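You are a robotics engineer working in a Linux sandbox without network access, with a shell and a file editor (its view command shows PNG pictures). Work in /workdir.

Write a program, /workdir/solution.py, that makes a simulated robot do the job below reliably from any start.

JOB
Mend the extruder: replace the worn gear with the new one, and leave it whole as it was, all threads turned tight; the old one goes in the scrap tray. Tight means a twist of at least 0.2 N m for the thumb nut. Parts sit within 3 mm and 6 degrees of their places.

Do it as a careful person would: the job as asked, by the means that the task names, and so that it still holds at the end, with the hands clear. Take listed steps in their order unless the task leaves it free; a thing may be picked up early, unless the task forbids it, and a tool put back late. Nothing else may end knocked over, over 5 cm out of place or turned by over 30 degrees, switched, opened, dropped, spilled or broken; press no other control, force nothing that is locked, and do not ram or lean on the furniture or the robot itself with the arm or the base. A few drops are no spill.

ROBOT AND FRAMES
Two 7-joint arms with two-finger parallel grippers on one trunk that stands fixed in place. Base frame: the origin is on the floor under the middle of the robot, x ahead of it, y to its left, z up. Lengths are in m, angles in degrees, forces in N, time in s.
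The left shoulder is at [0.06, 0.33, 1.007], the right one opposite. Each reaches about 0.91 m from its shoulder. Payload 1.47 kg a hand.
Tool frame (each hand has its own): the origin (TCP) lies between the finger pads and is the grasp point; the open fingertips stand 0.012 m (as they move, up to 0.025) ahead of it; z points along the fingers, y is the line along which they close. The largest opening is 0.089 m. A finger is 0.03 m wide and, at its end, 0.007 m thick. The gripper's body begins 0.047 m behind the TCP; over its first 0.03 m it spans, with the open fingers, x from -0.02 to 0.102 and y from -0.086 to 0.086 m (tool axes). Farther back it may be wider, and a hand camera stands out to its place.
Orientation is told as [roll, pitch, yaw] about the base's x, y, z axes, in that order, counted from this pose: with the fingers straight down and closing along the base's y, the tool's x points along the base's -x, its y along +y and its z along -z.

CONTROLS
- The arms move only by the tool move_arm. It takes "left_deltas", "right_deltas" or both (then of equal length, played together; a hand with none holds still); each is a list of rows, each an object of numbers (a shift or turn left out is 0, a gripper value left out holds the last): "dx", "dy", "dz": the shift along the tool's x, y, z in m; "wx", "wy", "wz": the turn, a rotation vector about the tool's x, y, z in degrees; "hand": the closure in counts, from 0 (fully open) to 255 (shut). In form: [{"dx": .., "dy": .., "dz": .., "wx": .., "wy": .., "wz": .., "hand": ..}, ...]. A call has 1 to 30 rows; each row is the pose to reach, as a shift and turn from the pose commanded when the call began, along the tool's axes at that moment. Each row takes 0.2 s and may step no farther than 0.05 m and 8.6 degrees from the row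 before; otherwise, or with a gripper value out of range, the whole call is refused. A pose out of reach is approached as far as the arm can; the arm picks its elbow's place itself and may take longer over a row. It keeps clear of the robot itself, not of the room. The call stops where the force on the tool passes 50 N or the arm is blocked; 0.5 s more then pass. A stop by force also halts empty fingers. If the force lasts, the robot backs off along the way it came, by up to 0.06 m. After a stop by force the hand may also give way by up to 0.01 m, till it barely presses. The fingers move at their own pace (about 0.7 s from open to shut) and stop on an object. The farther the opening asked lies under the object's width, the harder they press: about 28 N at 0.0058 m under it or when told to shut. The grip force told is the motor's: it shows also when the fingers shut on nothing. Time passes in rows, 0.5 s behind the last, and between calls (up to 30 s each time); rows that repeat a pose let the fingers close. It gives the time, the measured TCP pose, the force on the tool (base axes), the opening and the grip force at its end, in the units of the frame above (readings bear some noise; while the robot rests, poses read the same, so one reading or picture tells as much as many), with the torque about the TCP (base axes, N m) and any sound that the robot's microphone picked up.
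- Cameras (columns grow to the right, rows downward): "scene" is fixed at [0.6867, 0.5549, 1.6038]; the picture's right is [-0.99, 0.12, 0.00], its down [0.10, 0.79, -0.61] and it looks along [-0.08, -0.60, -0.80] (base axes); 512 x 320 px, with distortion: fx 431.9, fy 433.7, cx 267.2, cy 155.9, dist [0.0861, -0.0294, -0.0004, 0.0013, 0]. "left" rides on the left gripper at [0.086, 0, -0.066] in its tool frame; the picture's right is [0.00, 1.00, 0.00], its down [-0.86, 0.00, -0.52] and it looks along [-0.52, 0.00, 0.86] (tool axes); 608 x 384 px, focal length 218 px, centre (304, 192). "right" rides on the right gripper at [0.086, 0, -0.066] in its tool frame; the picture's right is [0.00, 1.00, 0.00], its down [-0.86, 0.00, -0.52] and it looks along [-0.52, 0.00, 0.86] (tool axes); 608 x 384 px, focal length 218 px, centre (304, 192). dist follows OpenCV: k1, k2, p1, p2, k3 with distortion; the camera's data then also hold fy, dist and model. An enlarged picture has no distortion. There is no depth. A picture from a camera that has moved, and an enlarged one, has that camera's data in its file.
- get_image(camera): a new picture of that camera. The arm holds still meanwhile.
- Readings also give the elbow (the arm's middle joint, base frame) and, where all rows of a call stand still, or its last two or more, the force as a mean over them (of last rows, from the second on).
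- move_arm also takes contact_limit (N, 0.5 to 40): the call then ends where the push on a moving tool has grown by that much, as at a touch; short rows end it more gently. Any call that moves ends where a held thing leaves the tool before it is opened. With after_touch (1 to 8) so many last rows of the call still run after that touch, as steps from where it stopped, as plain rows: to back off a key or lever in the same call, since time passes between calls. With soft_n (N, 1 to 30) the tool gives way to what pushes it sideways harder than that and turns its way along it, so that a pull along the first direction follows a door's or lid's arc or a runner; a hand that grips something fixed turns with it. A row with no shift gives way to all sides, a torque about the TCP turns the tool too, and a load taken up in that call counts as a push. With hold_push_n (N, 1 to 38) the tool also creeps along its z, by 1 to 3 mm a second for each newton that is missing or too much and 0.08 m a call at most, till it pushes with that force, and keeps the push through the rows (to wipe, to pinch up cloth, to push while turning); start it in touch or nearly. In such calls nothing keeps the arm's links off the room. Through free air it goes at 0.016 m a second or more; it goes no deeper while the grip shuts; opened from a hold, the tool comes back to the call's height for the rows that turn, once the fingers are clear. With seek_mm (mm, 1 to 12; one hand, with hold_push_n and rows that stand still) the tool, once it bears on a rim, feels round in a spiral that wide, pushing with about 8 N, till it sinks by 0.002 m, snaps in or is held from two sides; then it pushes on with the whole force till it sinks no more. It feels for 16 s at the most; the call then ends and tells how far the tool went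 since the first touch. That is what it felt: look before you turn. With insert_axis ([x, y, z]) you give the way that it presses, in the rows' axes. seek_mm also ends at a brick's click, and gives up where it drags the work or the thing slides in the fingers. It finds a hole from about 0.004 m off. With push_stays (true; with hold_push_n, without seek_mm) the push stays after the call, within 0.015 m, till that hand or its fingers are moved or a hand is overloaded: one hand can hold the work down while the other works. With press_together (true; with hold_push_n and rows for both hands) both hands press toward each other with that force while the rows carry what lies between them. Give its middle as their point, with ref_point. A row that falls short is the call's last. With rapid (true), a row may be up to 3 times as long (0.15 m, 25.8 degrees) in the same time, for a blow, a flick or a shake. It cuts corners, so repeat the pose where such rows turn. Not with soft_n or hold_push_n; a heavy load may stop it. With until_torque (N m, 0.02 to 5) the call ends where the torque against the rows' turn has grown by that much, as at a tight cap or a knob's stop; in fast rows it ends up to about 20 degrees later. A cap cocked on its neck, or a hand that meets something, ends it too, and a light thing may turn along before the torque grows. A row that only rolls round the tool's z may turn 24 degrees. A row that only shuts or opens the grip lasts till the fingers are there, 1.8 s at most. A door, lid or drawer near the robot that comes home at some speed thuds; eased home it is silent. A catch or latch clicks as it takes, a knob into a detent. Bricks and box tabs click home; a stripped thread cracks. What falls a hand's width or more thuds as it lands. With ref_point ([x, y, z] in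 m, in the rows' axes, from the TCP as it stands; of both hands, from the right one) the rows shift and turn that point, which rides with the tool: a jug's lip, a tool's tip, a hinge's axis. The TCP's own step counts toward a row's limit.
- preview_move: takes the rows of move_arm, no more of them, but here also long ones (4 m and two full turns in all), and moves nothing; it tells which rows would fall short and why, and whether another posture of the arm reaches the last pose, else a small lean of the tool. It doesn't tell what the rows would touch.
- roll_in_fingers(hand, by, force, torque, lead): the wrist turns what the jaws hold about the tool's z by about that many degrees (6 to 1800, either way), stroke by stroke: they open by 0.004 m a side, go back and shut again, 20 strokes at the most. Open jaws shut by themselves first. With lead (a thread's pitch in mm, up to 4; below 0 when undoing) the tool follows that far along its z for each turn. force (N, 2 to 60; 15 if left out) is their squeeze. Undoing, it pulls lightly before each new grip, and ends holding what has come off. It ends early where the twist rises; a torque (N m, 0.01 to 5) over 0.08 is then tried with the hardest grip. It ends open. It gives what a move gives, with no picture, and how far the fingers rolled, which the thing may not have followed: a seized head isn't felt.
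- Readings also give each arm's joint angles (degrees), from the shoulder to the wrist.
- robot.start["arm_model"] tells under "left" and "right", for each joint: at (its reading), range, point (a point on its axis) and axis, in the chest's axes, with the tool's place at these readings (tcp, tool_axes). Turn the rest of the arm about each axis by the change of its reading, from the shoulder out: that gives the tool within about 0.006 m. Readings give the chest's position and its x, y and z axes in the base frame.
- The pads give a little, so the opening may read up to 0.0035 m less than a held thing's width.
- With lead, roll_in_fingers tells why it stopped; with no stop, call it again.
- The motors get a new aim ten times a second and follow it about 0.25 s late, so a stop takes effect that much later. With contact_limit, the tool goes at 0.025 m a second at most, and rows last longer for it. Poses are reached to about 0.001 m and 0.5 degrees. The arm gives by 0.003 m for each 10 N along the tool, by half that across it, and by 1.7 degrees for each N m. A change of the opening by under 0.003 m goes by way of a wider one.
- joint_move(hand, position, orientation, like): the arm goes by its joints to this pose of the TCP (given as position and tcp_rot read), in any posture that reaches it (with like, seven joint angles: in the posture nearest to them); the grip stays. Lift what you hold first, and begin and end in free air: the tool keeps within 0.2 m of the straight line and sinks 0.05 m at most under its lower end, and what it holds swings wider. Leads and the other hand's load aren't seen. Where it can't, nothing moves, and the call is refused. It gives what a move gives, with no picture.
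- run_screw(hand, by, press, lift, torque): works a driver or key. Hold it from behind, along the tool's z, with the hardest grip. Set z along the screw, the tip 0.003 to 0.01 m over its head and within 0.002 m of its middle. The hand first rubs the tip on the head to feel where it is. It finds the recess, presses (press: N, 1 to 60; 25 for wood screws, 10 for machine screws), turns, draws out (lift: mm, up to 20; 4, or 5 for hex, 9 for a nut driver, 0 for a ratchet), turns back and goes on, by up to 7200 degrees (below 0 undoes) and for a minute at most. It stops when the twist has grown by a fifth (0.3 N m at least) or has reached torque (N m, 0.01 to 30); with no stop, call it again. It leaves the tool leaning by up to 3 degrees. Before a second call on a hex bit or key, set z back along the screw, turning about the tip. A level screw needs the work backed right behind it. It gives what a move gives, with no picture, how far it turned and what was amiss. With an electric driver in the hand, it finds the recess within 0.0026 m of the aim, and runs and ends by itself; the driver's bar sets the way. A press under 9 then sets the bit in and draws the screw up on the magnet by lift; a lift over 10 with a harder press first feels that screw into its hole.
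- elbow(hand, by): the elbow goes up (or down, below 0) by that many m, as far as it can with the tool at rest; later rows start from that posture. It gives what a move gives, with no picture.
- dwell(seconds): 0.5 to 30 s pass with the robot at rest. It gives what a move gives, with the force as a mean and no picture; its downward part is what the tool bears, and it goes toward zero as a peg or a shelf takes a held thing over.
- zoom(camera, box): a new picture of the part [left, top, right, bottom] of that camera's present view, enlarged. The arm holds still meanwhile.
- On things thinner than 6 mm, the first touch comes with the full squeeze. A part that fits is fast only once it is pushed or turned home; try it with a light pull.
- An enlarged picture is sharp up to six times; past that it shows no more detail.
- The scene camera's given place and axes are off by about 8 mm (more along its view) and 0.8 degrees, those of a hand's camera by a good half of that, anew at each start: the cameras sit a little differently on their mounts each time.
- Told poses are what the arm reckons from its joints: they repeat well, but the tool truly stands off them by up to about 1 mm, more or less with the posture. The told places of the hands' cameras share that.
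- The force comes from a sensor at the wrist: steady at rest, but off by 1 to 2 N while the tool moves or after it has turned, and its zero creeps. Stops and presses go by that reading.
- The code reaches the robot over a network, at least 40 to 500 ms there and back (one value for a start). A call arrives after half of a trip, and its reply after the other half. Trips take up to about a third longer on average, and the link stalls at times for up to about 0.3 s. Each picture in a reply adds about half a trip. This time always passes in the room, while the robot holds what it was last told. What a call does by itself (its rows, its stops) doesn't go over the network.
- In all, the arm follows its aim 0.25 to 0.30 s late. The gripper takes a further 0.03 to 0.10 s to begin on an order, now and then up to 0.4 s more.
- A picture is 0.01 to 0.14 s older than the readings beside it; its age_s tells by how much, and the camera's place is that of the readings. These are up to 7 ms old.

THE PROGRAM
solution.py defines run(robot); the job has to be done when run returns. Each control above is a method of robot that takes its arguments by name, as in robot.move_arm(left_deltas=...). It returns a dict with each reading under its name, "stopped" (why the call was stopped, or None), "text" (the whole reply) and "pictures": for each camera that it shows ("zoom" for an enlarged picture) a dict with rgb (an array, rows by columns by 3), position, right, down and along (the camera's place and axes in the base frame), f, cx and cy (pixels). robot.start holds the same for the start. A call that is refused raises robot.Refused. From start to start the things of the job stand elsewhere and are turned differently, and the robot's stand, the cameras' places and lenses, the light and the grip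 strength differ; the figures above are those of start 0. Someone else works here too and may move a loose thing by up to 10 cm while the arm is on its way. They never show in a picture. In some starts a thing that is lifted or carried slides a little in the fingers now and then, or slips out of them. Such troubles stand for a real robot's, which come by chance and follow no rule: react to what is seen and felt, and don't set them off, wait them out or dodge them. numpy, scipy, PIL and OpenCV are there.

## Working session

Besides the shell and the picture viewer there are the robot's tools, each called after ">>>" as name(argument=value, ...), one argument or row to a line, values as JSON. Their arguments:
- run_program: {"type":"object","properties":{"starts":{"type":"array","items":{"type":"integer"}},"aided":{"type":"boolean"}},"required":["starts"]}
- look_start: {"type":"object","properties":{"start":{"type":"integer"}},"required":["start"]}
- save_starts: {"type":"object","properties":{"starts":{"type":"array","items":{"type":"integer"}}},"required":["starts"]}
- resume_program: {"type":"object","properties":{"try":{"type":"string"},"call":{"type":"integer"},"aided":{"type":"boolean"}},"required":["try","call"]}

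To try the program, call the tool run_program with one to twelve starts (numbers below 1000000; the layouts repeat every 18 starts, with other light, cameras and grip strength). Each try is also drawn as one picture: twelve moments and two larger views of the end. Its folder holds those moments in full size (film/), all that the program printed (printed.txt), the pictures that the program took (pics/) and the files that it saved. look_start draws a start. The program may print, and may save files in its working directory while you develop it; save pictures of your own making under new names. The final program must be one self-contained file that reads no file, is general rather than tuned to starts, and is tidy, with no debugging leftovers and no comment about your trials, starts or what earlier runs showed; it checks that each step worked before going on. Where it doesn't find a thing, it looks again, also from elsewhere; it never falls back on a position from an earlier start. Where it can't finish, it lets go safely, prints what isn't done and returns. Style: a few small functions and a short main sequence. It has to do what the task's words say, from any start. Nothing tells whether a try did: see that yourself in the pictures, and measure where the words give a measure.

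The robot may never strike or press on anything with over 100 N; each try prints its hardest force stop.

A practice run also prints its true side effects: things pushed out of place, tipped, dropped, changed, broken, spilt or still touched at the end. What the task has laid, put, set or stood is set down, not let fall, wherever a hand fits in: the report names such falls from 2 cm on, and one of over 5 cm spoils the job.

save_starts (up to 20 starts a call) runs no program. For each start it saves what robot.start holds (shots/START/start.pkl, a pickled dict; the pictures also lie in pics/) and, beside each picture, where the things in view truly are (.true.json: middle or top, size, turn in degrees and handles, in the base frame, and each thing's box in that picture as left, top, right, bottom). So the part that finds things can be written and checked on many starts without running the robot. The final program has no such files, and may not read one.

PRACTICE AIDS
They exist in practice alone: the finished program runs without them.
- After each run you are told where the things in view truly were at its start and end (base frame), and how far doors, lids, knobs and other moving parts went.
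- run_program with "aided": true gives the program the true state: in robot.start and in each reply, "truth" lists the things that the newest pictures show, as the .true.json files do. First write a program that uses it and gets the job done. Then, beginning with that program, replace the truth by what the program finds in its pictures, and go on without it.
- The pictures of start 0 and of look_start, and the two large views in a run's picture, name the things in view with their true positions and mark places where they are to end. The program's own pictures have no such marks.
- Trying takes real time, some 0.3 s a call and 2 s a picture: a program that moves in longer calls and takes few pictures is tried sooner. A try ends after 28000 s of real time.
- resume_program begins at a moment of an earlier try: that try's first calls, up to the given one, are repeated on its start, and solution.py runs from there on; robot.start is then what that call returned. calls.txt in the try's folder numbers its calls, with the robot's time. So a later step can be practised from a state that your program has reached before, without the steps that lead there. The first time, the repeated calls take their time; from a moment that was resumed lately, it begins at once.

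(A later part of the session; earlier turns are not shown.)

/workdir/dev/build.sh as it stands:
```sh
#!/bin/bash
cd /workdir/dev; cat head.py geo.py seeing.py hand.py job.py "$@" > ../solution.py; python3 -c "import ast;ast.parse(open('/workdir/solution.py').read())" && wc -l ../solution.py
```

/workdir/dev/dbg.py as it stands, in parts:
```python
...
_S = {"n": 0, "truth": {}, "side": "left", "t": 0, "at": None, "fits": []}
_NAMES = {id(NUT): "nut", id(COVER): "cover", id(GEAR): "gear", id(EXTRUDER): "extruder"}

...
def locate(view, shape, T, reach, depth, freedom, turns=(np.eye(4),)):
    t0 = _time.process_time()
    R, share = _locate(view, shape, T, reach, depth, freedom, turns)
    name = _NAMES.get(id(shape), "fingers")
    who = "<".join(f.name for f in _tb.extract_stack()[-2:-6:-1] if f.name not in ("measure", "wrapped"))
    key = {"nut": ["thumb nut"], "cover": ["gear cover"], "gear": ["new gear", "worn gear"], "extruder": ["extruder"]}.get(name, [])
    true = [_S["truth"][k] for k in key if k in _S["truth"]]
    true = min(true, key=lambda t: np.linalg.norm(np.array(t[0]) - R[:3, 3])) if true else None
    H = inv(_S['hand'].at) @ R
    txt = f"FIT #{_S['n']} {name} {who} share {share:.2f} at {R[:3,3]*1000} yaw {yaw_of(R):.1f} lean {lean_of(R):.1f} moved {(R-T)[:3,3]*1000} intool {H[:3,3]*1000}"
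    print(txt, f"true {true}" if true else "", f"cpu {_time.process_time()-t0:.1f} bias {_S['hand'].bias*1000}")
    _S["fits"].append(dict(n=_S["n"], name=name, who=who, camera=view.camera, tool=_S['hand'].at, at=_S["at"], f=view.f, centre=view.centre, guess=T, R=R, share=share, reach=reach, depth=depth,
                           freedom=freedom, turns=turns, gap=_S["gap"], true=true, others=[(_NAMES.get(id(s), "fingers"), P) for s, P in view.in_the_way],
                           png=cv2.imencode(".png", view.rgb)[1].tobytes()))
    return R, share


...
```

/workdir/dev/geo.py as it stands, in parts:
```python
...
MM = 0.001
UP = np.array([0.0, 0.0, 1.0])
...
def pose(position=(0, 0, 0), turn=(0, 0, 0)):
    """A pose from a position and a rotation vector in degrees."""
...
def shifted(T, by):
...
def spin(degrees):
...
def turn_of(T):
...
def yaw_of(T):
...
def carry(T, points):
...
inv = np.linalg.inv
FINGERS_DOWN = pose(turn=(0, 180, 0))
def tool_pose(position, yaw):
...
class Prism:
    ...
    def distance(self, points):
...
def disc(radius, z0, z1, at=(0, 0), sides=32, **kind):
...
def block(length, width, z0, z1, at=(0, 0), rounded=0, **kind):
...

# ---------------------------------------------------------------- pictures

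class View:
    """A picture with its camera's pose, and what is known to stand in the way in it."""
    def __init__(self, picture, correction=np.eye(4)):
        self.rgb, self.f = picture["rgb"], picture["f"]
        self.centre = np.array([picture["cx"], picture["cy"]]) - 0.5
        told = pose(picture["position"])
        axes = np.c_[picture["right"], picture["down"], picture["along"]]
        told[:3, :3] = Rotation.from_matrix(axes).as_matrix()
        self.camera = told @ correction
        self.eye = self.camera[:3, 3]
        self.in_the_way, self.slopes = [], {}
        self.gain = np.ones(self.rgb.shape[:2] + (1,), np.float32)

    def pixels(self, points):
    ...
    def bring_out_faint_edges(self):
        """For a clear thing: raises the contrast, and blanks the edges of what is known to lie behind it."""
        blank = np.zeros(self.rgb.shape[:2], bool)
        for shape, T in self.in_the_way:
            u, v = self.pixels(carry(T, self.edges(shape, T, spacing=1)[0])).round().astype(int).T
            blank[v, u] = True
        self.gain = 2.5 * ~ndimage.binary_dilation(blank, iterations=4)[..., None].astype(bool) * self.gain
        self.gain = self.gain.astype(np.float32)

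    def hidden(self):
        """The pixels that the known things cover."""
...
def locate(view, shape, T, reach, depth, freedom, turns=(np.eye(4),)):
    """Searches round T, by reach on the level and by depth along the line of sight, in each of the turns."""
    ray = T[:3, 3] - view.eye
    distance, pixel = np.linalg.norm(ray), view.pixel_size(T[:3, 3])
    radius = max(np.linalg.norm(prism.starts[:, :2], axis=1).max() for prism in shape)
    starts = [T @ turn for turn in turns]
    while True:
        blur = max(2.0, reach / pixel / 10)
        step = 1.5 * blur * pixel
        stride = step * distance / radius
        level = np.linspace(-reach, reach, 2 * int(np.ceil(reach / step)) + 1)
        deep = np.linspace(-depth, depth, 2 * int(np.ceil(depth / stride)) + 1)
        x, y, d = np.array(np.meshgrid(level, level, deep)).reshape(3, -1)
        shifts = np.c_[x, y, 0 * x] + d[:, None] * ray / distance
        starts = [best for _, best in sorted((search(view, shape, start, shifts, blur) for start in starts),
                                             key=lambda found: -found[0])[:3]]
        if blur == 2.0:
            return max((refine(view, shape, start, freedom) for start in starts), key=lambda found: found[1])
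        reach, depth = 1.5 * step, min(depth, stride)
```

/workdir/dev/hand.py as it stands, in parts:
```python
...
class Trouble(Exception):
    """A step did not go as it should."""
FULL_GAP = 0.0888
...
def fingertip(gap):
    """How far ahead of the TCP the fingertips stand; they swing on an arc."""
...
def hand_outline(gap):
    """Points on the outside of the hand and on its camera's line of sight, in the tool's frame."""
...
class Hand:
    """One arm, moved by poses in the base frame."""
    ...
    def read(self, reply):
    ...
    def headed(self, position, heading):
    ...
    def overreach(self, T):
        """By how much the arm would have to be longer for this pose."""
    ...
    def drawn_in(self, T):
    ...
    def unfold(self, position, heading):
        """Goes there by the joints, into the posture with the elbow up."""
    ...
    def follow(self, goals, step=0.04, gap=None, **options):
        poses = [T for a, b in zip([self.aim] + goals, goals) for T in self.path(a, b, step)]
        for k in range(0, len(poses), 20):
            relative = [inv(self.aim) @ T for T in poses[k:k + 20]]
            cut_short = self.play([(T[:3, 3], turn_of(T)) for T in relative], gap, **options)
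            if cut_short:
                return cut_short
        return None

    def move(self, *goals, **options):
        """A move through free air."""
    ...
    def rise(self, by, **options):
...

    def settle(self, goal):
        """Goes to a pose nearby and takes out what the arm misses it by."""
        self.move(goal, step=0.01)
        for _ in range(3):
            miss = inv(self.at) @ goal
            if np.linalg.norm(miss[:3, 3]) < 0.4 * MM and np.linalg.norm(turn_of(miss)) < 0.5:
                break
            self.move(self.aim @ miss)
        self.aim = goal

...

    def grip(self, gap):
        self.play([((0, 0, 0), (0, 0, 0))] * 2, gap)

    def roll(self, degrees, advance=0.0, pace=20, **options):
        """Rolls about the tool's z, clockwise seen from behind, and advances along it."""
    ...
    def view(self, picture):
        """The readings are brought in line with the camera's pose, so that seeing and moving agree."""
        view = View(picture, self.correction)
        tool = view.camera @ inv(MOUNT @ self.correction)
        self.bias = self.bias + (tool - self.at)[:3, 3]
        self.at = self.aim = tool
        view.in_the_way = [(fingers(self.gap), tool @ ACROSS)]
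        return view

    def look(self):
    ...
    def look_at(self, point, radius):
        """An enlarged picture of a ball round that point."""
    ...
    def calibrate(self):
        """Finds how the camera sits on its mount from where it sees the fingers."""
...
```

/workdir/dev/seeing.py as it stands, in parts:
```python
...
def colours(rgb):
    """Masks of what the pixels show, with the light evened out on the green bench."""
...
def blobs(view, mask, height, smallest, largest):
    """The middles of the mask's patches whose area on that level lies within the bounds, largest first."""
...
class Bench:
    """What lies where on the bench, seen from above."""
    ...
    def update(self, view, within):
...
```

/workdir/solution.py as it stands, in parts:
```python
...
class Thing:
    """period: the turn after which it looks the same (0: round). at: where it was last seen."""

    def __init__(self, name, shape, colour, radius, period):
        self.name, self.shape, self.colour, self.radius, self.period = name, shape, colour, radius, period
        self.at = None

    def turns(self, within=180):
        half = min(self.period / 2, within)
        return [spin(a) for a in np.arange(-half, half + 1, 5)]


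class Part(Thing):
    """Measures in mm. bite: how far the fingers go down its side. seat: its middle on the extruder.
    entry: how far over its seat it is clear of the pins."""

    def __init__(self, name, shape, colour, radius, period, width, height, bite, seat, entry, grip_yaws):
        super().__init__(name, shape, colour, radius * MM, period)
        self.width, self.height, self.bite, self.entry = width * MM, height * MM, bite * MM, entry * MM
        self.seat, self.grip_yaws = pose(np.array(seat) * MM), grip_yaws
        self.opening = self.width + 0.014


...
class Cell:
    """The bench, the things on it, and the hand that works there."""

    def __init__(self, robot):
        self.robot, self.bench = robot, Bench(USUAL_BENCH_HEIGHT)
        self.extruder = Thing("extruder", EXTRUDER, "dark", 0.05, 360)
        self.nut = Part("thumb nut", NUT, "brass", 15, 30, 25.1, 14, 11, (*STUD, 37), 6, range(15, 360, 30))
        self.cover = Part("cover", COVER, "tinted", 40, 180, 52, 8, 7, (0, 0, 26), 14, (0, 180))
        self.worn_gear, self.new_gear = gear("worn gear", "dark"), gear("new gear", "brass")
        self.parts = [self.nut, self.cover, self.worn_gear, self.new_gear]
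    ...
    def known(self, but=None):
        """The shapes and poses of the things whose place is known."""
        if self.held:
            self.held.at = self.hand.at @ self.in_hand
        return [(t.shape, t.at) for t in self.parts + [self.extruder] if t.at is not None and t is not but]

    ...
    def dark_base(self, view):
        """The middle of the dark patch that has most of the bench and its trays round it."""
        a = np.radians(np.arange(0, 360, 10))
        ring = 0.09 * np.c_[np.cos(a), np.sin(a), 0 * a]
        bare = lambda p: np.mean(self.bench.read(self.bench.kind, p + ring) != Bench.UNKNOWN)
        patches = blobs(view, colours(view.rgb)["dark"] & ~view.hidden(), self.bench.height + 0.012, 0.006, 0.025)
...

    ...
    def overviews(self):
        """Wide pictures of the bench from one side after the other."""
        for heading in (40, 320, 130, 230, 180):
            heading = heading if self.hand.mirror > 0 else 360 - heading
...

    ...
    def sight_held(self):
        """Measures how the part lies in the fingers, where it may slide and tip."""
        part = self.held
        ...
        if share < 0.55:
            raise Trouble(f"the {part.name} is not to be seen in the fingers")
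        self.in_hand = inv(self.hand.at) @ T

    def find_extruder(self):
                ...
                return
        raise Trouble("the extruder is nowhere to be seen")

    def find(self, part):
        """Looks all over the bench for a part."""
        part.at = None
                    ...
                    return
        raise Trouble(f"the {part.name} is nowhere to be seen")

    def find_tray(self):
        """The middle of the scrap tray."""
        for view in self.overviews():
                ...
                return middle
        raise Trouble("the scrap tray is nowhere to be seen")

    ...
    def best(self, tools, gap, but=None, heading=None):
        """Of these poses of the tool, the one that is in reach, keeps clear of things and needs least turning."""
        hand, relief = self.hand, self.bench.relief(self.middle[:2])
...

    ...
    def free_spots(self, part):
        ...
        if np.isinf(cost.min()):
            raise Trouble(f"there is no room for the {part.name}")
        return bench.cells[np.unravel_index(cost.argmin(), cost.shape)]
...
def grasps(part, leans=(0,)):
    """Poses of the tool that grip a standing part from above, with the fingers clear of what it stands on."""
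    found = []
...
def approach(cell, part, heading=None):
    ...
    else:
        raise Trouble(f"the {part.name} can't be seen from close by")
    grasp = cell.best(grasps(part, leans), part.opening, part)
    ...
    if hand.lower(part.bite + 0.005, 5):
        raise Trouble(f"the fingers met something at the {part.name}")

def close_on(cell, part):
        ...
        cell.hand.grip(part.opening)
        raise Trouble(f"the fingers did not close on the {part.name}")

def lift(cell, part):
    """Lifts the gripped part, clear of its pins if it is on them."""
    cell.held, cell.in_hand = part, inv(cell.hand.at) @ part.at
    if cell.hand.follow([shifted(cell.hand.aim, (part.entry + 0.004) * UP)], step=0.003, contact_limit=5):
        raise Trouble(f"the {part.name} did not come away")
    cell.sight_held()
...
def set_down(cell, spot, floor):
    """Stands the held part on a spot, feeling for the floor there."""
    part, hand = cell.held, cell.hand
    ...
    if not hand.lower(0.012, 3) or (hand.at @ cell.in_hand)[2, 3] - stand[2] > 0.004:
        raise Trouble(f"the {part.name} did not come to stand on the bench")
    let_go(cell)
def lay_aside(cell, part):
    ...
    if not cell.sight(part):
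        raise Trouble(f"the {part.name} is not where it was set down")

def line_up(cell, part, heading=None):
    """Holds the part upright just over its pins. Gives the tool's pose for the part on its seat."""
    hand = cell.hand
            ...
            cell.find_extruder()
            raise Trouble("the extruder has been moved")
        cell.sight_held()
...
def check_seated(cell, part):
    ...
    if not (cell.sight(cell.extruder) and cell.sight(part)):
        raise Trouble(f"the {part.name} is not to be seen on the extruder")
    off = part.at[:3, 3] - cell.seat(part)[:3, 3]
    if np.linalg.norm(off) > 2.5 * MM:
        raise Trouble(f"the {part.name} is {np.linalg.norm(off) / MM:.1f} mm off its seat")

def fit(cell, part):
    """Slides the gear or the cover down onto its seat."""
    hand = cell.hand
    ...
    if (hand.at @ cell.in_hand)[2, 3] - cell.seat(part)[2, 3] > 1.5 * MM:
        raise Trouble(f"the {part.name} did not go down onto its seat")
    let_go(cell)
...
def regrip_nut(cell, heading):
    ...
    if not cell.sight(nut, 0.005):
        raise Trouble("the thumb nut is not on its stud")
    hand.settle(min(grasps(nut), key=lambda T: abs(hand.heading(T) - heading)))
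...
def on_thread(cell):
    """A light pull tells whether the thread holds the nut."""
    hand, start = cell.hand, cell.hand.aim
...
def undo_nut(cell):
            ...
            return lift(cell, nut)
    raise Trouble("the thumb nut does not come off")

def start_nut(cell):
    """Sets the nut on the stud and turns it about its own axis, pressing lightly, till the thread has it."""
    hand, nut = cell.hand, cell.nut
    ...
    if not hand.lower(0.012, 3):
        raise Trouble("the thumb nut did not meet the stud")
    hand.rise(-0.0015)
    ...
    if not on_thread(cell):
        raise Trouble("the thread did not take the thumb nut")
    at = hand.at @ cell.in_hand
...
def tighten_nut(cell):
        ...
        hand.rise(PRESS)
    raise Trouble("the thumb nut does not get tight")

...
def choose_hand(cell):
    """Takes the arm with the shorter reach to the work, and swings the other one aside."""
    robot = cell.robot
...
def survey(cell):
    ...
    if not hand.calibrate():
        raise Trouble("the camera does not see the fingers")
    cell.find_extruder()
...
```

View /workdir/s1.png

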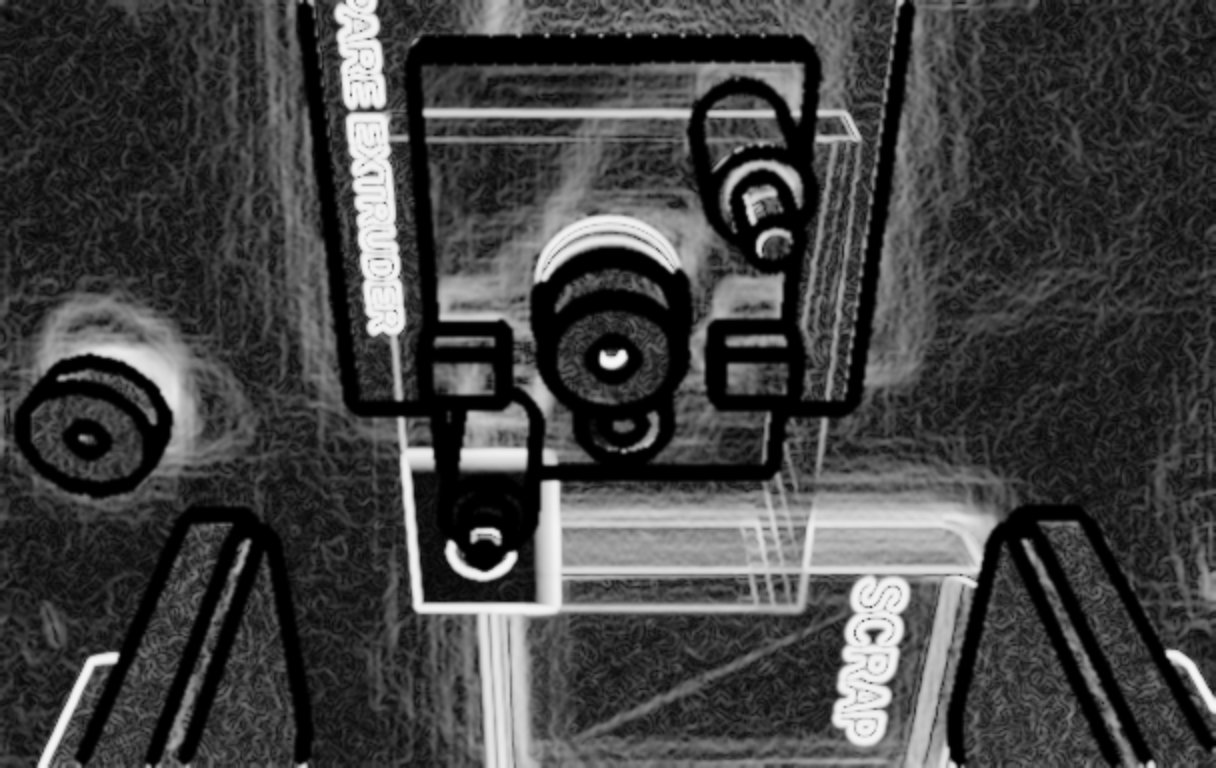

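```bash
cd /workdir/dev; python3 - <<'E'
s=open('geo.py').read()
s=s.replace("""        self.gain = 2.5 * ~ndimage.binary_dilation(blank, iterations=4)[..., None].astype(bool) * self.gain
        self.gain = self.gain.astype(np.float32)
""","""        self.gain = np.float32(2.5) * ~ndimage.binary_dilation(blank, iterations=4)[..., None]
""").replace("""        self.in_the_way, self.slopes = [], {}
        self.gain = np.ones(self.rgb.shape[:2] + (1,), np.float32)
""","""        self.in_the_way, self.slopes, self.gain = [], {}, 1.0
""")
s=s.replace("""    starts = [T @ turn for turn in turns]
""","""    starts = [T @ turn for turn in turns]
    if shape[0].clear:
        view.bring_out_faint_edges()
""")
open('geo.py','w').write(s)

s=open('hand.py').read()
a=s.index("    def settle(self, goal):"); b=s.index("    def grip(self, gap):")
s=s[:a]+'''    def feel(self, goal, force):
        """Goes slowly, and stops at a touch. Gives whether it touched something."""
        return bool(self.follow([goal], step=0.003, contact_limit=force))

    def lower(self, by, force):
        return self.feel(shifted(self.aim, -by * UP), force)

'''+s[b:]
s=s.replace("""        self.at = self.aim = tool
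""","""        self.at, self.aim = tool, shifted(self.aim, (tool - self.aim)[:3, 3] / 2)
""")
s=s.replace("""        for k in range(0, len(poses), 20):
            relative = [inv(self.aim) @ T for T in poses[k:k + 20]]""","""        for k in range(0, len(poses), 24):
            relative = [inv(self.aim) @ T for T in poses[k:k + 24]]""")
open('hand.py','w').write(s)
E
cat > job.py <<'E'


# ---------------------------------------------------------------- the things

STUD, DOWEL, IDLER = (-24, 17), (24, -17), (18.6, 2)
PLATE_HEIGHT = 0.060
EXTRUDER = [block(110, 100, -60, -48, rounded=1.5), block(42, 42, -48, -5.5, rounded=5, blank=True),
            block(67.8, 51.9, -5.5, 0, rounded=1.5), disc(2.4, 0, 15),
            disc(5.9, 0, 22, STUD), disc(2.8, 22, 33.5, STUD),
            disc(6, 0, 22, DOWEL), disc(3.1, 22, 26.6, DOWEL), disc(1.6, 29.9, 30, DOWEL),
            disc(6.3, 0, 8.2, IDLER), disc(2.7, 8.2, 8.21, IDLER),
            block(8, 11, 0, 7.5, (11, 20.9)), block(8, 11, 0, 7.5, (11, -20.9))]
NUT = [disc(13, -2, 7, sides=12), disc(7, -7, -2), disc(3.3, 7, 7.01), disc(3.3, -7.01, -7)]
COVER = [block(68, 52, -4, 4, clear=True), disc(3.5, -4, 4, STUD, clear=True), disc(3.5, -4, 4, DOWEL, clear=True)]
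GEAR = [disc(9, 0, 9.4), disc(8.4, 9.4, 10), disc(10, -10, 0), disc(2.75, 10, 10.01), disc(2.75, -10.01, -10)]

USUAL_BENCH_HEIGHT = 0.74
PITCH = 0.001
TIGHT = 0.32


class Thing:
    """period: the turn after which it looks the same (0: round). at: where it was last seen."""

    def __init__(self, name, shape, colour, radius, period):
        self.name, self.shape, self.colour, self.radius, self.period = name, shape, colour, radius, period
        self.at = None

    def turns(self, within=180, step=5):
        half = min(self.period / 2, within)
        return [spin(a) for a in np.arange(-half, half + 1, step)]


class Part(Thing):
    """Measures in mm. bite: how far the fingers go down its side. seat: its middle on the extruder.
    entry: how far over its seat it is clear of the pins."""

    def __init__(self, name, shape, colour, radius, period, width, height, bite, seat, entry):
        super().__init__(name, shape, colour, radius * MM, period)
        self.width, self.height, self.bite, self.entry = width * MM, height * MM, bite * MM, entry * MM
        self.seat, self.opening = pose(np.array(seat) * MM), self.width + 0.014
        self.yaws = (0, 180) if period == 180 else range(0, 360, 10)
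        self.seated = False


def gear(name, colour):
    return Part(name, GEAR, colour, 13, 0, 18, 20, 9, (0, 0, 10), 18)


# ---------------------------------------------------------------- seeing them

class Cell:
    """The bench, the things on it, and the hand that works there."""

    def __init__(self, robot):
        self.robot, self.bench = robot, Bench(USUAL_BENCH_HEIGHT)
        self.extruder = Thing("extruder", EXTRUDER, "dark", 0.05, 360)
        self.nut = Part("thumb nut", NUT, "brass", 15, 30, 25.5, 14, 11, (*STUD, 37), 6)
        self.cover = Part("cover", COVER, "tinted", 40, 180, 52, 8, 7, (0, 0, 26), 14)
        self.worn_gear, self.new_gear = gear("worn gear", "dark"), gear("new gear", "brass")
        self.parts = [self.nut, self.cover, self.worn_gear, self.new_gear]
        self.hand = self.held = self.in_hand = None
        self.middle = None

    def known(self, but=None):
        """The shapes and poses of the things whose place is known."""
        if self.held:
            self.held.at = self.hand.at @ self.in_hand
        return [(t.shape, t.at) for t in self.parts + [self.extruder] if t.at is not None and t is not but]

    def seat(self, part):
        return self.extruder.at @ part.seat

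    def dark_base(self, view):
        """The middle of the dark patch that has most of the bench and its trays round it."""
        a = np.radians(np.arange(0, 360, 10))
        ring = 0.09 * np.c_[np.cos(a), np.sin(a), 0 * a]
        bare = lambda p: np.mean(self.bench.read(self.bench.kind, p + ring) != Bench.UNKNOWN)
        patches = blobs(view, colours(view.rgb)["dark"] & ~view.hidden(), self.bench.height + 0.012, 0.006, 0.025)
        return max((p for p in patches if bare(p) > 0.5), key=bare, default=None)

    def chart(self):
        view = self.hand.look()
        view.in_the_way += self.known()
        self.bench.update(view, within=0.5)
        return view

    def overviews(self):
        """Wide pictures of the bench from one side after the other."""
        for heading in (40, 130, 180, 230, 320):
            heading = heading if self.hand.mirror > 0 else 360 - heading
            above = np.r_[self.middle[:2], self.bench.height + 0.25]
            self.travel(self.hand.drawn_in(self.hand.headed(above, heading)), None if self.held else FULL_GAP)
            yield self.chart()

    def measure(self, thing, guess, reach, depth, turns, freedom):
        view = self.hand.look_at(guess[:3, 3], thing.radius + reach)
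        view.in_the_way += self.known(but=thing)
        T, share = locate(view, thing.shape, guess, reach, depth, freedom, turns)
        return T if share > (0.45 if thing is self.extruder else 0.55) else None

    def place_extruder(self, at):
        """What sits on the extruder moves with it."""
        for part in self.parts:
            if part.seated:
                part.at = at @ (part.seat if part.at is None else inv(self.extruder.at) @ part.at)
        self.extruder.at, self.middle = at, at[:3, 3]

    def sight_extruder(self):
        at = self.measure(self.extruder, self.extruder.at, 0.008, 0, self.extruder.turns(10), (2, 2, 0, 0, 0, 2))
        if at is not None:
            self.place_extruder(at)
        return at is not None

    def sight(self, part, reach=0.008):
        """Measures a part that stands near where it was last seen. Gives whether it is there."""
        if part.seated and part is not self.nut:
            if not self.sight_extruder():
                return False
            reach = 0.003
        at = self.measure(part, part.at, reach, 0.006, part.turns(15), (2, 2, 2, 0, 0, 2 * bool(part.period)))
        if at is not None:
            part.at = at
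        return at is not None

    def check_grip(self):
        part = self.held
        if abs(self.hand.gap - part.width + MM) > 3 * MM:
            self.held = part.at = None
            raise Trouble(f"the {part.name} has slipped out of the fingers")

    def sight_held(self):
        """Measures how the part lies in the fingers, where it may slide and tip."""
        self.check_grip()
        part, pivot = self.held, inv(self.in_hand)[:3, 1]
        view = self.hand.look_at(carry(self.hand.at, self.in_hand[:3, 3]), part.radius + 0.006)
        view.in_the_way += self.known(but=part)
        turns = [pose(turn=pivot * a) @ turn for a in range(-12, 13, 6) for turn in part.turns(10 * (part is self.nut), 10)]
        T, share = locate(view, part.shape, self.hand.at @ self.in_hand, 0.005, 0.008,
                          (2, 2, 2, 1.5, 1.5, 2 * bool(part.period)), turns)
        if share < 0.5:
            raise Trouble(f"the {part.name} is not to be seen in the fingers")
        self.in_hand = inv(self.hand.at) @ T

    def find_extruder(self):
        for view in self.overviews():
            view.in_the_way = view.in_the_way[:1]
            base = self.dark_base(view)
            if base is not None:
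                guess = pose(np.r_[base[:2], self.bench.height + PLATE_HEIGHT])
                at = self.measure(self.extruder, guess, 0.02, 0.015, self.extruder.turns(), (2, 2, 2, 0, 0, 2))
                if at is not None:
                    return self.place_extruder(at)
        raise Trouble("the extruder is nowhere to be seen")

    def find(self, part):
        """Looks all over the bench for a part."""
        if part.seated:
            return self.find_extruder()
        part.at = None
        level = self.bench.height + part.height
        for view in self.overviews():
            relief = self.bench.relief(self.middle[:2])
            area = (part.width + 0.004) ** 2
            patches = blobs(view, colours(view.rgb)[part.colour] & ~view.hidden(), level, 0.15 * area, 4 * area)
            patches = [p for p in patches if self.bench.read(relief, p) < 0.04]
            for patch in sorted(patches, key=lambda p: np.linalg.norm(p - self.middle))[:4]:
                part.at = self.measure(part, pose(patch - part.height / 2 * UP), 0.012, 0.015, part.turns(),
                                       (2, 2, 3, 0, 0, 2 * bool(part.period)))
                if part.at is not None:
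                    return
        raise Trouble(f"the {part.name} is nowhere to be seen")

    def find_tray(self):
        """The middle of the scrap tray."""
        for view in self.overviews():
            red = ndimage.binary_closing(colours(view.rgb)["red"], iterations=2)
            for middle in blobs(view, red, self.bench.height + 0.015, 0.007, 0.012):
                return middle
        raise Trouble("the scrap tray is nowhere to be seen")

    # ------------------------------------------------------------ choosing ways

    def best(self, tools, gap, but=None, heading=None):
        """Of these poses of the tool, the one that is in reach, keeps clear of things and needs least turning."""
        hand, relief = self.hand, self.bench.relief(self.middle[:2])
        heading = hand.heading(hand.aim) if heading is None else heading
        points = np.array([carry(T, hand_outline(gap)) for T in tools])
        sunk = np.maximum(self.bench.read(relief, points) + self.bench.height - points[..., 2], 0)
        for shape, T in self.known(but):
            for prism in shape:
                sunk += np.maximum(0.005 - prism.distance(carry(inv(T), points)), 0)
        cost = [s.sum() / MM + 10 * hand.overreach(T) / MM + 5 * max(0, abs(hand.heading(T) - 180) - 155)
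                + 0.01 * abs(hand.heading(T) - heading) + 0.3 * lean_of(T @ FINGERS_DOWN)
                for s, T in zip(sunk, tools)]
        return tools[int(np.argmin(cost))]

    def travel(self, goal, gap=None):
        """Up, over everything, and carefully down to the goal."""
        hand = self.hand
        height = max(self.bench.height + 0.155, goal[2, 3])
        over = [hand.drawn_in(shifted(T, max(0, height - T[2, 3]) * UP)) for T in (hand.aim, goal)]
        if hand.aim[2, 3] < height - 0.01:
            hand.move(over[0])
        hand.move(over[1], gap=gap)
        if over[1][2, 3] > goal[2, 3] + MM and hand.feel(goal, 8):
            raise Trouble("the hand met something on its way down")
        if self.held:
            self.check_grip()

    def free_spot(self, part):
        """The handiest place of bare bench for a part."""
        self.chart()
        bench, room = self.bench, self.bench.room()
        away = lambda p: np.linalg.norm(bench.cells - p[:2], axis=2)
        room = np.minimum(room, away(self.middle) - 0.07)
        for other in self.parts:
            if other is not part and other.at is not None:
                room = np.minimum(room, away(other.at[:3, 3]) - other.radius)
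        reach = away(self.hand.shoulder)
        cost = away(self.middle) + 5 * np.maximum(part.radius + 0.035 - room, 0)
        cost[(room < part.radius + 0.01) | (reach > 0.67) | (reach < 0.3)] = np.inf
        if np.isinf(cost.min()):
            raise Trouble(f"there is no room for the {part.name}")
        return bench.cells[np.unravel_index(cost.argmin(), cost.shape)]


def lean_of(T):
    return np.degrees(np.arccos(min(1.0, T[2, 2])))


# ---------------------------------------------------------------- handling parts

def grasps(part):
    """Poses of the tool that grip a standing part from above, with the fingers clear of what it stands on."""
    found = []
    for lean in (0,) if part.seated else (0, -10, 10, -20, 20, -30, 30):
        tips = max(part.height / 2 - part.bite, 0.015 * abs(np.sin(np.radians(lean))) + MM - part.height / 2)
        back = pose(turn=(0, lean, 0)) @ pose((0, 0, -fingertip(part.width)))
        found += [part.at @ tool_pose((0, 0, tips), yaw) @ back for yaw in part.yaws]
    return found


def hover(cell, part, heading=None):
    """Brings the open fingers over a part and measures it from there."""
    for _ in range(3):
        if part.at is None:
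            cell.find(part)
        grasp = cell.best(grasps(part), part.opening, part, heading)
        cell.travel(cell.hand.drawn_in(shifted(grasp, 0.04 * UP)), part.opening)
        if cell.sight(part):
            return
        cell.find(part)
    raise Trouble(f"the {part.name} can't be seen from close by")


def approach(cell, part, heading=None):
    """Brings the open fingers down round a part."""
    hover(cell, part, heading)
    grasp = cell.best(grasps(part), part.opening, part)
    if cell.hand.feel(shifted(grasp, (part.bite + 0.005) * UP), 5) or cell.hand.feel(grasp, 5):
        raise Trouble(f"the fingers met something at the {part.name}")


def close_on(cell, part):
    cell.hand.grip(0)
    if abs(cell.hand.gap - part.width + MM) > 3 * MM:
        cell.hand.grip(part.opening)
        raise Trouble(f"the fingers did not close on the {part.name}")


def lift(cell, part):
    """Lifts the gripped part, clear of its pins if it is on them."""
    cell.held, cell.in_hand = part, inv(cell.hand.at) @ part.at
    cell.in_hand[1, 3] = 0
    if cell.hand.lower(-part.entry - 0.004, 5):
        let_go(cell)
        raise Trouble(f"the {part.name} did not come away")
    part.seated = False
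    cell.sight_held()


def take(cell, part):
    if cell.held is not part:
        approach(cell, part)
        close_on(cell, part)
        lift(cell, part)


def let_go(cell):
    part, hand = cell.held, cell.hand
    at = hand.at @ cell.in_hand
    part.at, cell.held = pose(at[:3, 3], (0, 0, yaw_of(at))), None
    hand.grip(part.opening)
    hand.rise(0.03, step=0.015)


def set_down(cell, spot, floor):
    """Stands the held part on a spot, feeling for the floor there."""
    part, hand = cell.held, cell.hand
    stand = np.r_[spot[:2], floor + part.height / 2]
    placings = lambda: [pose(stand, (0, 0, a)) @ inv(cell.in_hand) for a in range(0, 360, 15)]
    cell.travel(shifted(cell.best(placings(), part.opening, part), 0.025 * UP))
    cell.sight_held()
    touched = hand.feel(shifted(cell.best(placings(), part.opening, part), 0.008 * UP), 3) or hand.lower(0.014, 3)
    if not touched or (hand.at @ cell.in_hand)[2, 3] - stand[2] > 0.004:
        raise Trouble(f"the {part.name} did not come to stand")
    let_go(cell)
    if not cell.sight(part):
        part.at = None
        raise Trouble(f"the {part.name} is not where it was set down")


def lay_aside(cell, part):
    take(cell, part)
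    cell.hand.move(cell.hand.drawn_in(shifted(cell.hand.aim, (cell.bench.height + 0.18 - cell.hand.aim[2, 3]) * UP)))
    set_down(cell, cell.free_spot(part), cell.bench.height)


def line_up(cell, part, heading=None):
    """Holds the part upright just over its pins. Gives the tool's pose for the part on its seat."""
    hand = cell.hand
    take(cell, part)
    if lean_of(cell.in_hand @ FINGERS_DOWN) > 6 or abs(cell.in_hand[0, 3]) > 0.006:
        lay_aside(cell, part)
        take(cell, part)
    seatings = lambda: [cell.seat(part) @ spin(a) @ inv(cell.in_hand) for a in part.yaws]
    goal = cell.best(seatings(), part.opening, part, heading)
    cell.travel(hand.drawn_in(shifted(goal, (part.entry + 0.018) * UP)))
    for _ in range(4):
        if not cell.sight_extruder():
            cell.find_extruder()
            raise Trouble("the extruder has been moved")
        cell.sight_held()
        goal = min(seatings(), key=lambda T: np.linalg.norm(turn_of(inv(T) @ hand.aim)))
        over = shifted(goal, (part.entry + 0.004) * UP)
        miss = (hand.at - over) @ cell.in_hand[:, 3]
        if np.linalg.norm(miss[:2]) < 0.7 * MM and abs(miss[2]) < 2 * MM:
            break
        if hand.feel(over, 5):
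            raise Trouble(f"the {part.name} met something over its seat")
    return goal


def check_seated(cell, part):
    part.seated = True
    if not (cell.sight_extruder() and cell.sight(part)):
        raise Trouble(f"the {part.name} is not to be seen on the extruder")
    off = part.at[:3, 3] - cell.seat(part)[:3, 3]
    if np.linalg.norm(off) > 2.5 * MM:
        raise Trouble(f"the {part.name} is {np.linalg.norm(off) / MM:.1f} mm off its seat")


def fit(cell, part):
    """Slides the gear or the cover down onto its seat."""
    hand = cell.hand
    goal = line_up(cell, part)
    hand.lower(hand.at[2, 3] - goal[2, 3] + 0.003, 6)
    cell.sight_held()
    if (hand.at @ cell.in_hand)[2, 3] - cell.seat(part)[2, 3] > 1.5 * MM:
        raise Trouble(f"the {part.name} did not go down onto its seat")
    let_go(cell)
    check_seated(cell, part)


# ---------------------------------------------------------------- the thumb nut

STROKE = 270
PRESS = 0.004


def regrip_nut(cell, heading):
    """Turns the open fingers back round the nut and grips it anew. Gives its height over the seat."""
    hand, nut = cell.hand, cell.nut
    hand.grip(nut.opening)
    hand.roll(hand.heading(hand.aim) - heading)
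    if not cell.sight(nut, 0.005):
        raise Trouble("the thumb nut is not on its stud")
    hand.move(hand.headed(grasps(nut)[0][:3, 3], heading), step=0.01)
    close_on(cell, nut)
    return nut.at[2, 3] - cell.seat(nut)[2, 3]


def turn_nut(cell, degrees, **options):
    cut_short = cell.hand.roll(degrees, PITCH * degrees / 360, **options)
    cell.nut.at = shifted(cell.nut.at, -PITCH * degrees / 360 * UP) @ spin(-degrees)
    return cut_short


def on_thread(cell):
    """A light pull tells whether the thread holds the nut."""
    hand, start = cell.hand, cell.hand.aim
    holds = hand.follow([shifted(start, 0.003 * UP)], step=0.0005, contact_limit=3)
    if holds:
        hand.move(start)
    return bool(holds)


def undo_nut(cell):
    hand, nut = cell.hand, cell.nut
    approach(cell, nut, heading=45)
    for _ in range(14):
        height = regrip_nut(cell, 45)
        if height < 0.5 * MM:
            hand.rise(-PRESS)
            turn_nut(cell, -60, pace=6)
            hand.rise(PRESS)
            turn_nut(cell, 60 - STROKE)
        else:
            turn_nut(cell, -STROKE)
        if height > nut.entry - 2 * MM and not on_thread(cell):
            nut.at = shifted(nut.at, 0.003 * UP)
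            return lift(cell, nut)
    raise Trouble("the thumb nut does not come off")


def start_nut(cell):
    """Sets the nut on the stud and turns it about its own axis, pressing lightly, till the thread has it."""
    hand, nut = cell.hand, cell.nut
    line_up(cell, nut, heading=325)
    if not hand.lower(0.012, 3):
        raise Trouble("the thumb nut did not meet the stud")
    hand.rise(-0.0015)
    axis = pose((hand.aim @ cell.in_hand)[:3, 3])
    angles = np.arange(7.5, hand.heading(hand.aim) - 30, 7.5)
    hand.follow([axis @ pose((0, 0, -PITCH * a / 360), (0, 0, -a)) @ inv(axis) @ hand.aim for a in angles])
    hand.rise(0.0015)
    if not on_thread(cell):
        raise Trouble("the thread did not take the thumb nut")
    at = hand.at @ cell.in_hand
    nut.at, nut.seated, cell.held = pose(at[:3, 3], (0, 0, yaw_of(at))), True, None


def tighten_nut(cell):
    hand = cell.hand
    for _ in range(14):
        height = regrip_nut(cell, 315)
        if height > 1.2 * MM:
            turn_nut(cell, STROKE, until_torque=0.2)
            continue
        hand.rise(-PRESS)
        for _ in range(STROKE // 30):
            if turn_nut(cell, 30, pace=3, until_torque=TIGHT) or abs(hand.moment[2]) > TIGHT:
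                hand.grip(cell.nut.opening)
                hand.rise(0.035, step=0.015)
                return check_seated(cell, cell.nut)
        hand.rise(PRESS)
    raise Trouble("the thumb nut does not get tight")


# ---------------------------------------------------------------- the job

def choose_hand(cell):
    """Takes the arm with the shorter reach to the work, and swings the other one aside."""
    robot = cell.robot
    view = View(robot.start["pictures"]["scene"])
    cell.bench.update(view, within=3)
    cell.middle = cell.dark_base(view)
    if cell.middle is None:
        raise Trouble("the extruder is nowhere to be seen")
    masks, relief = colours(view.rgb), cell.bench.relief(cell.middle[:2])
    level = cell.bench.height + 0.015
    places = [(cell.middle, 0.58)] + [(p, 0.63) for p in blobs(view, masks["red"], level, 0.004, 0.02)]
    places += [(p, 0.68) for p in blobs(view, masks["brass"], level, 0.0001, 0.0007) if cell.bench.read(relief, p) < 0.04]
    strain = lambda hand: max(np.linalg.norm((p - hand.shoulder)[:2]) - easy for p, easy in places)
    cell.hand, idle = sorted((Hand(robot, "left"), Hand(robot, "right")), key=strain)
    idle.unfold(idle.shoulder + (0.28, 0.08 * idle.mirror, 0.05), 180 - 130 * idle.mirror)
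    toward = (cell.middle - cell.hand.shoulder) * (1, 1, 0)
    cell.hand.unfold(cell.hand.shoulder + 0.42 * toward / np.linalg.norm(toward), 180 - 140 * cell.hand.mirror)


def survey(cell):
    hand = cell.hand
    hand.grip(0.04)
    if not hand.calibrate():
        raise Trouble("the camera does not see the fingers")
    for part in (cell.nut, cell.cover, cell.worn_gear):
        part.seated = True
    cell.find_extruder()
    cell.find(cell.new_gear)
    hover(cell, cell.nut, heading=45)
    error = cell.nut.at[2, 3] - cell.seat(cell.nut)[2, 3]
    cell.nut.at = shifted(cell.nut.at, -error * UP)
    cell.place_extruder(shifted(cell.extruder.at, error * UP))
    cell.bench.height = cell.extruder.at[2, 3] - PLATE_HEIGHT


def run(robot):
    cell = Cell(robot)
    choose_hand(cell)
    survey(cell)
    undo_nut(cell)
    lay_aside(cell, cell.nut)
    lay_aside(cell, cell.cover)
    take(cell, cell.worn_gear)
    set_down(cell, cell.find_tray(), cell.bench.height + 0.004)
    fit(cell, cell.new_gear)
    fit(cell, cell.cover)
    start_nut(cell)
    tighten_nut(cell)
    cell.hand.move(cell.hand.drawn_in(shifted(cell.hand.aim, 0.1 * UP)))
E
./build.sh dbg.py
```

```text
1074 ../solution.py
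```

>>> run_program(
  starts=[1,0,5,2],
  aided=true,
)

```text
start 1: the program ran to its end; ended at 557 s after 289 calls; force stops 0; side effects: none; picture: runs/008_start1/film.png
truly, at the start (base frame, m): new gear middle [0.721, 0.015, 0.75], turned 121.0 degrees; gear cover middle [0.571, 0.023, 0.826], turned -135.0 degrees; thumb nut middle [0.6, 0.028, 0.837], turned -135.0 degrees; worn gear middle [0.571, 0.023, 0.81], turned -135.0 degrees; scrap tray top [0.497, -0.094, 0.744], turned -135.0 degrees; scrap tray middle [0.497, -0.094, 0.749], turned -135.0 degrees; extruder middle [0.571, 0.023, 0.788], turned -135.0 degrees
truly, at the end (base frame, m): new gear middle [0.572, 0.022, 0.81], turned 116.0 degrees; gear cover middle [0.572, 0.022, 0.826], turned -135.0 degrees; thumb nut middle [0.601, 0.028, 0.837], turned -153.0 degrees; worn gear middle [0.498, -0.094, 0.754], turned 11.0 degrees; scrap tray top [0.497, -0.094, 0.744], turned -135.0 degrees; extruder middle [0.572, 0.023, 0.788], turned -135.0 degrees; spares tray middle [0.688, 0.097, 0.745], turned -135.0 degrees; scrap tray middle [0.497, -0.094, 0.749], turned -135.0 degrees; extruder leaflet middle [0.813, -0.103, 0.873], turned -141.0 degrees; folded blue t-shirt middle [0.752, 0.309, 0.771], turned -134.0 degrees; folded blue t-shirt middle [0.761, 0.306, 0.75], turned -136.0 degrees
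END t 556.8 calls 289

start 0: the program ran to its end; ended at 494 s after 263 calls; force stops 0; side effects: none; picture: runs/008_start0/film.png
truly, at the start (base frame, m): new gear middle [0.71, 0.143, 0.75], turned 166.0 degrees; gear cover middle [0.677, 0.058, 0.826], turned -135.0 degrees; thumb nut middle [0.706, 0.063, 0.837], turned -135.0 degrees; worn gear middle [0.677, 0.058, 0.81], turned -135.0 degrees; scrap tray top [0.603, -0.059, 0.744], turned -135.0 degrees; scrap tray middle [0.603, -0.059, 0.749], turned -135.0 degrees
truly, at the end (base frame, m): new gear middle [0.678, 0.058, 0.81], turned 171.0 degrees; gear cover middle [0.678, 0.058, 0.826], turned -135.0 degrees; thumb nut middle [0.707, 0.063, 0.837], turned -101.0 degrees; worn gear middle [0.606, -0.057, 0.754], turned 26.0 degrees; scrap tray top [0.603, -0.059, 0.744], turned -135.0 degrees; extruder middle [0.678, 0.058, 0.788], turned -135.0 degrees; spares tray middle [0.753, 0.179, 0.745], turned -135.0 degrees; scrap tray middle [0.603, -0.059, 0.749], turned -135.0 degrees; extruder leaflet middle [0.909, -0.097, 0.873], turned -137.0 degrees; folded blue t-shirt middle [0.858, 0.345, 0.771], turned -134.0 degrees; folded blue t-shirt middle [0.867, 0.342, 0.75], turned -136.0 degrees
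END t 493.6 calls 263

start 5: the program ran to its end; ended at 626 s after 283 calls; force stops 0; side effects: none; picture: runs/008_start5/film.png
truly, at the start (base frame, m): new gear middle [0.671, 0.066, 0.754], turned 93.0 degrees; gear cover middle [0.642, -0.048, 0.826], turned -135.0 degrees; thumb nut middle [0.671, -0.043, 0.837], turned -135.0 degrees; worn gear middle [0.642, -0.048, 0.81], turned -135.0 degrees; scrap tray top [0.568, -0.165, 0.744], turned -135.0 degrees; scrap tray middle [0.568, -0.165, 0.749], turned -135.0 degrees; extruder middle [0.642, -0.048, 0.788], turned -135.0 degrees
truly, at the end (base frame, m): new gear middle [0.642, -0.048, 0.81], turned -51.0 degrees; gear cover middle [0.643, -0.048, 0.826], turned -135.0 degrees; thumb nut middle [0.671, -0.043, 0.837], turned -144.0 degrees; worn gear middle [0.566, -0.164, 0.754], turned 0.0 degrees; scrap tray top [0.568, -0.165, 0.744], turned -135.0 degrees; extruder middle [0.642, -0.048, 0.788], turned -135.0 degrees; extruder leaflet middle [0.864, -0.164, 0.873], turned -129.0 degrees; spares tray middle [0.701, 0.074, 0.745], turned -116.0 degrees; scrap tray middle [0.568, -0.165, 0.749], turned -135.0 degrees; folded blue t-shirt middle [0.822, 0.239, 0.771], turned -134.0 degrees; folded blue t-shirt middle [0.832, 0.236, 0.75], turned -136.0 degrees
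END t 626.2 calls 283

start 2: the program ran to its end; ended at 557 s after 277 calls; force stops 0; side effects: none; picture: runs/008_start2/film.png
truly, at the start (base frame, m): new gear middle [0.709, -0.049, 0.75], turned -84.0 degrees; gear cover middle [0.607, 0.058, 0.826], turned -135.0 degrees; thumb nut middle [0.636, 0.063, 0.837], turned -135.0 degrees; worn gear middle [0.607, 0.058, 0.81], turned -135.0 degrees; scrap tray top [0.532, -0.059, 0.744], turned -135.0 degrees; scrap tray middle [0.532, -0.059, 0.749], turned -135.0 degrees; extruder middle [0.607, 0.058, 0.788], turned -135.0 degrees; spares tray middle [0.723, 0.132, 0.745], turned -135.0 degrees; extruder leaflet middle [0.82, -0.147, 0.873], turned -136.0 degrees
truly, at the end (base frame, m): new gear middle [0.607, 0.059, 0.81], turned -57.0 degrees; gear cover middle [0.607, 0.058, 0.826], turned -134.0 degrees; thumb nut middle [0.636, 0.064, 0.837], turned -167.0 degrees; worn gear middle [0.532, -0.059, 0.754], turned 14.0 degrees; scrap tray top [0.532, -0.059, 0.744], turned -135.0 degrees; extruder middle [0.607, 0.059, 0.788], turned -134.0 degrees; spares tray middle [0.723, 0.132, 0.745], turned -135.0 degrees; scrap tray middle [0.532, -0.059, 0.749], turned -135.0 degrees; extruder leaflet middle [0.82, -0.147, 0.873], turned -136.0 degrees; folded blue t-shirt middle [0.787, 0.345, 0.771], turned -134.0 degrees; folded blue t-shirt middle [0.796, 0.342, 0.75], turned -136.0 degrees
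END t 556.4 calls 277
```

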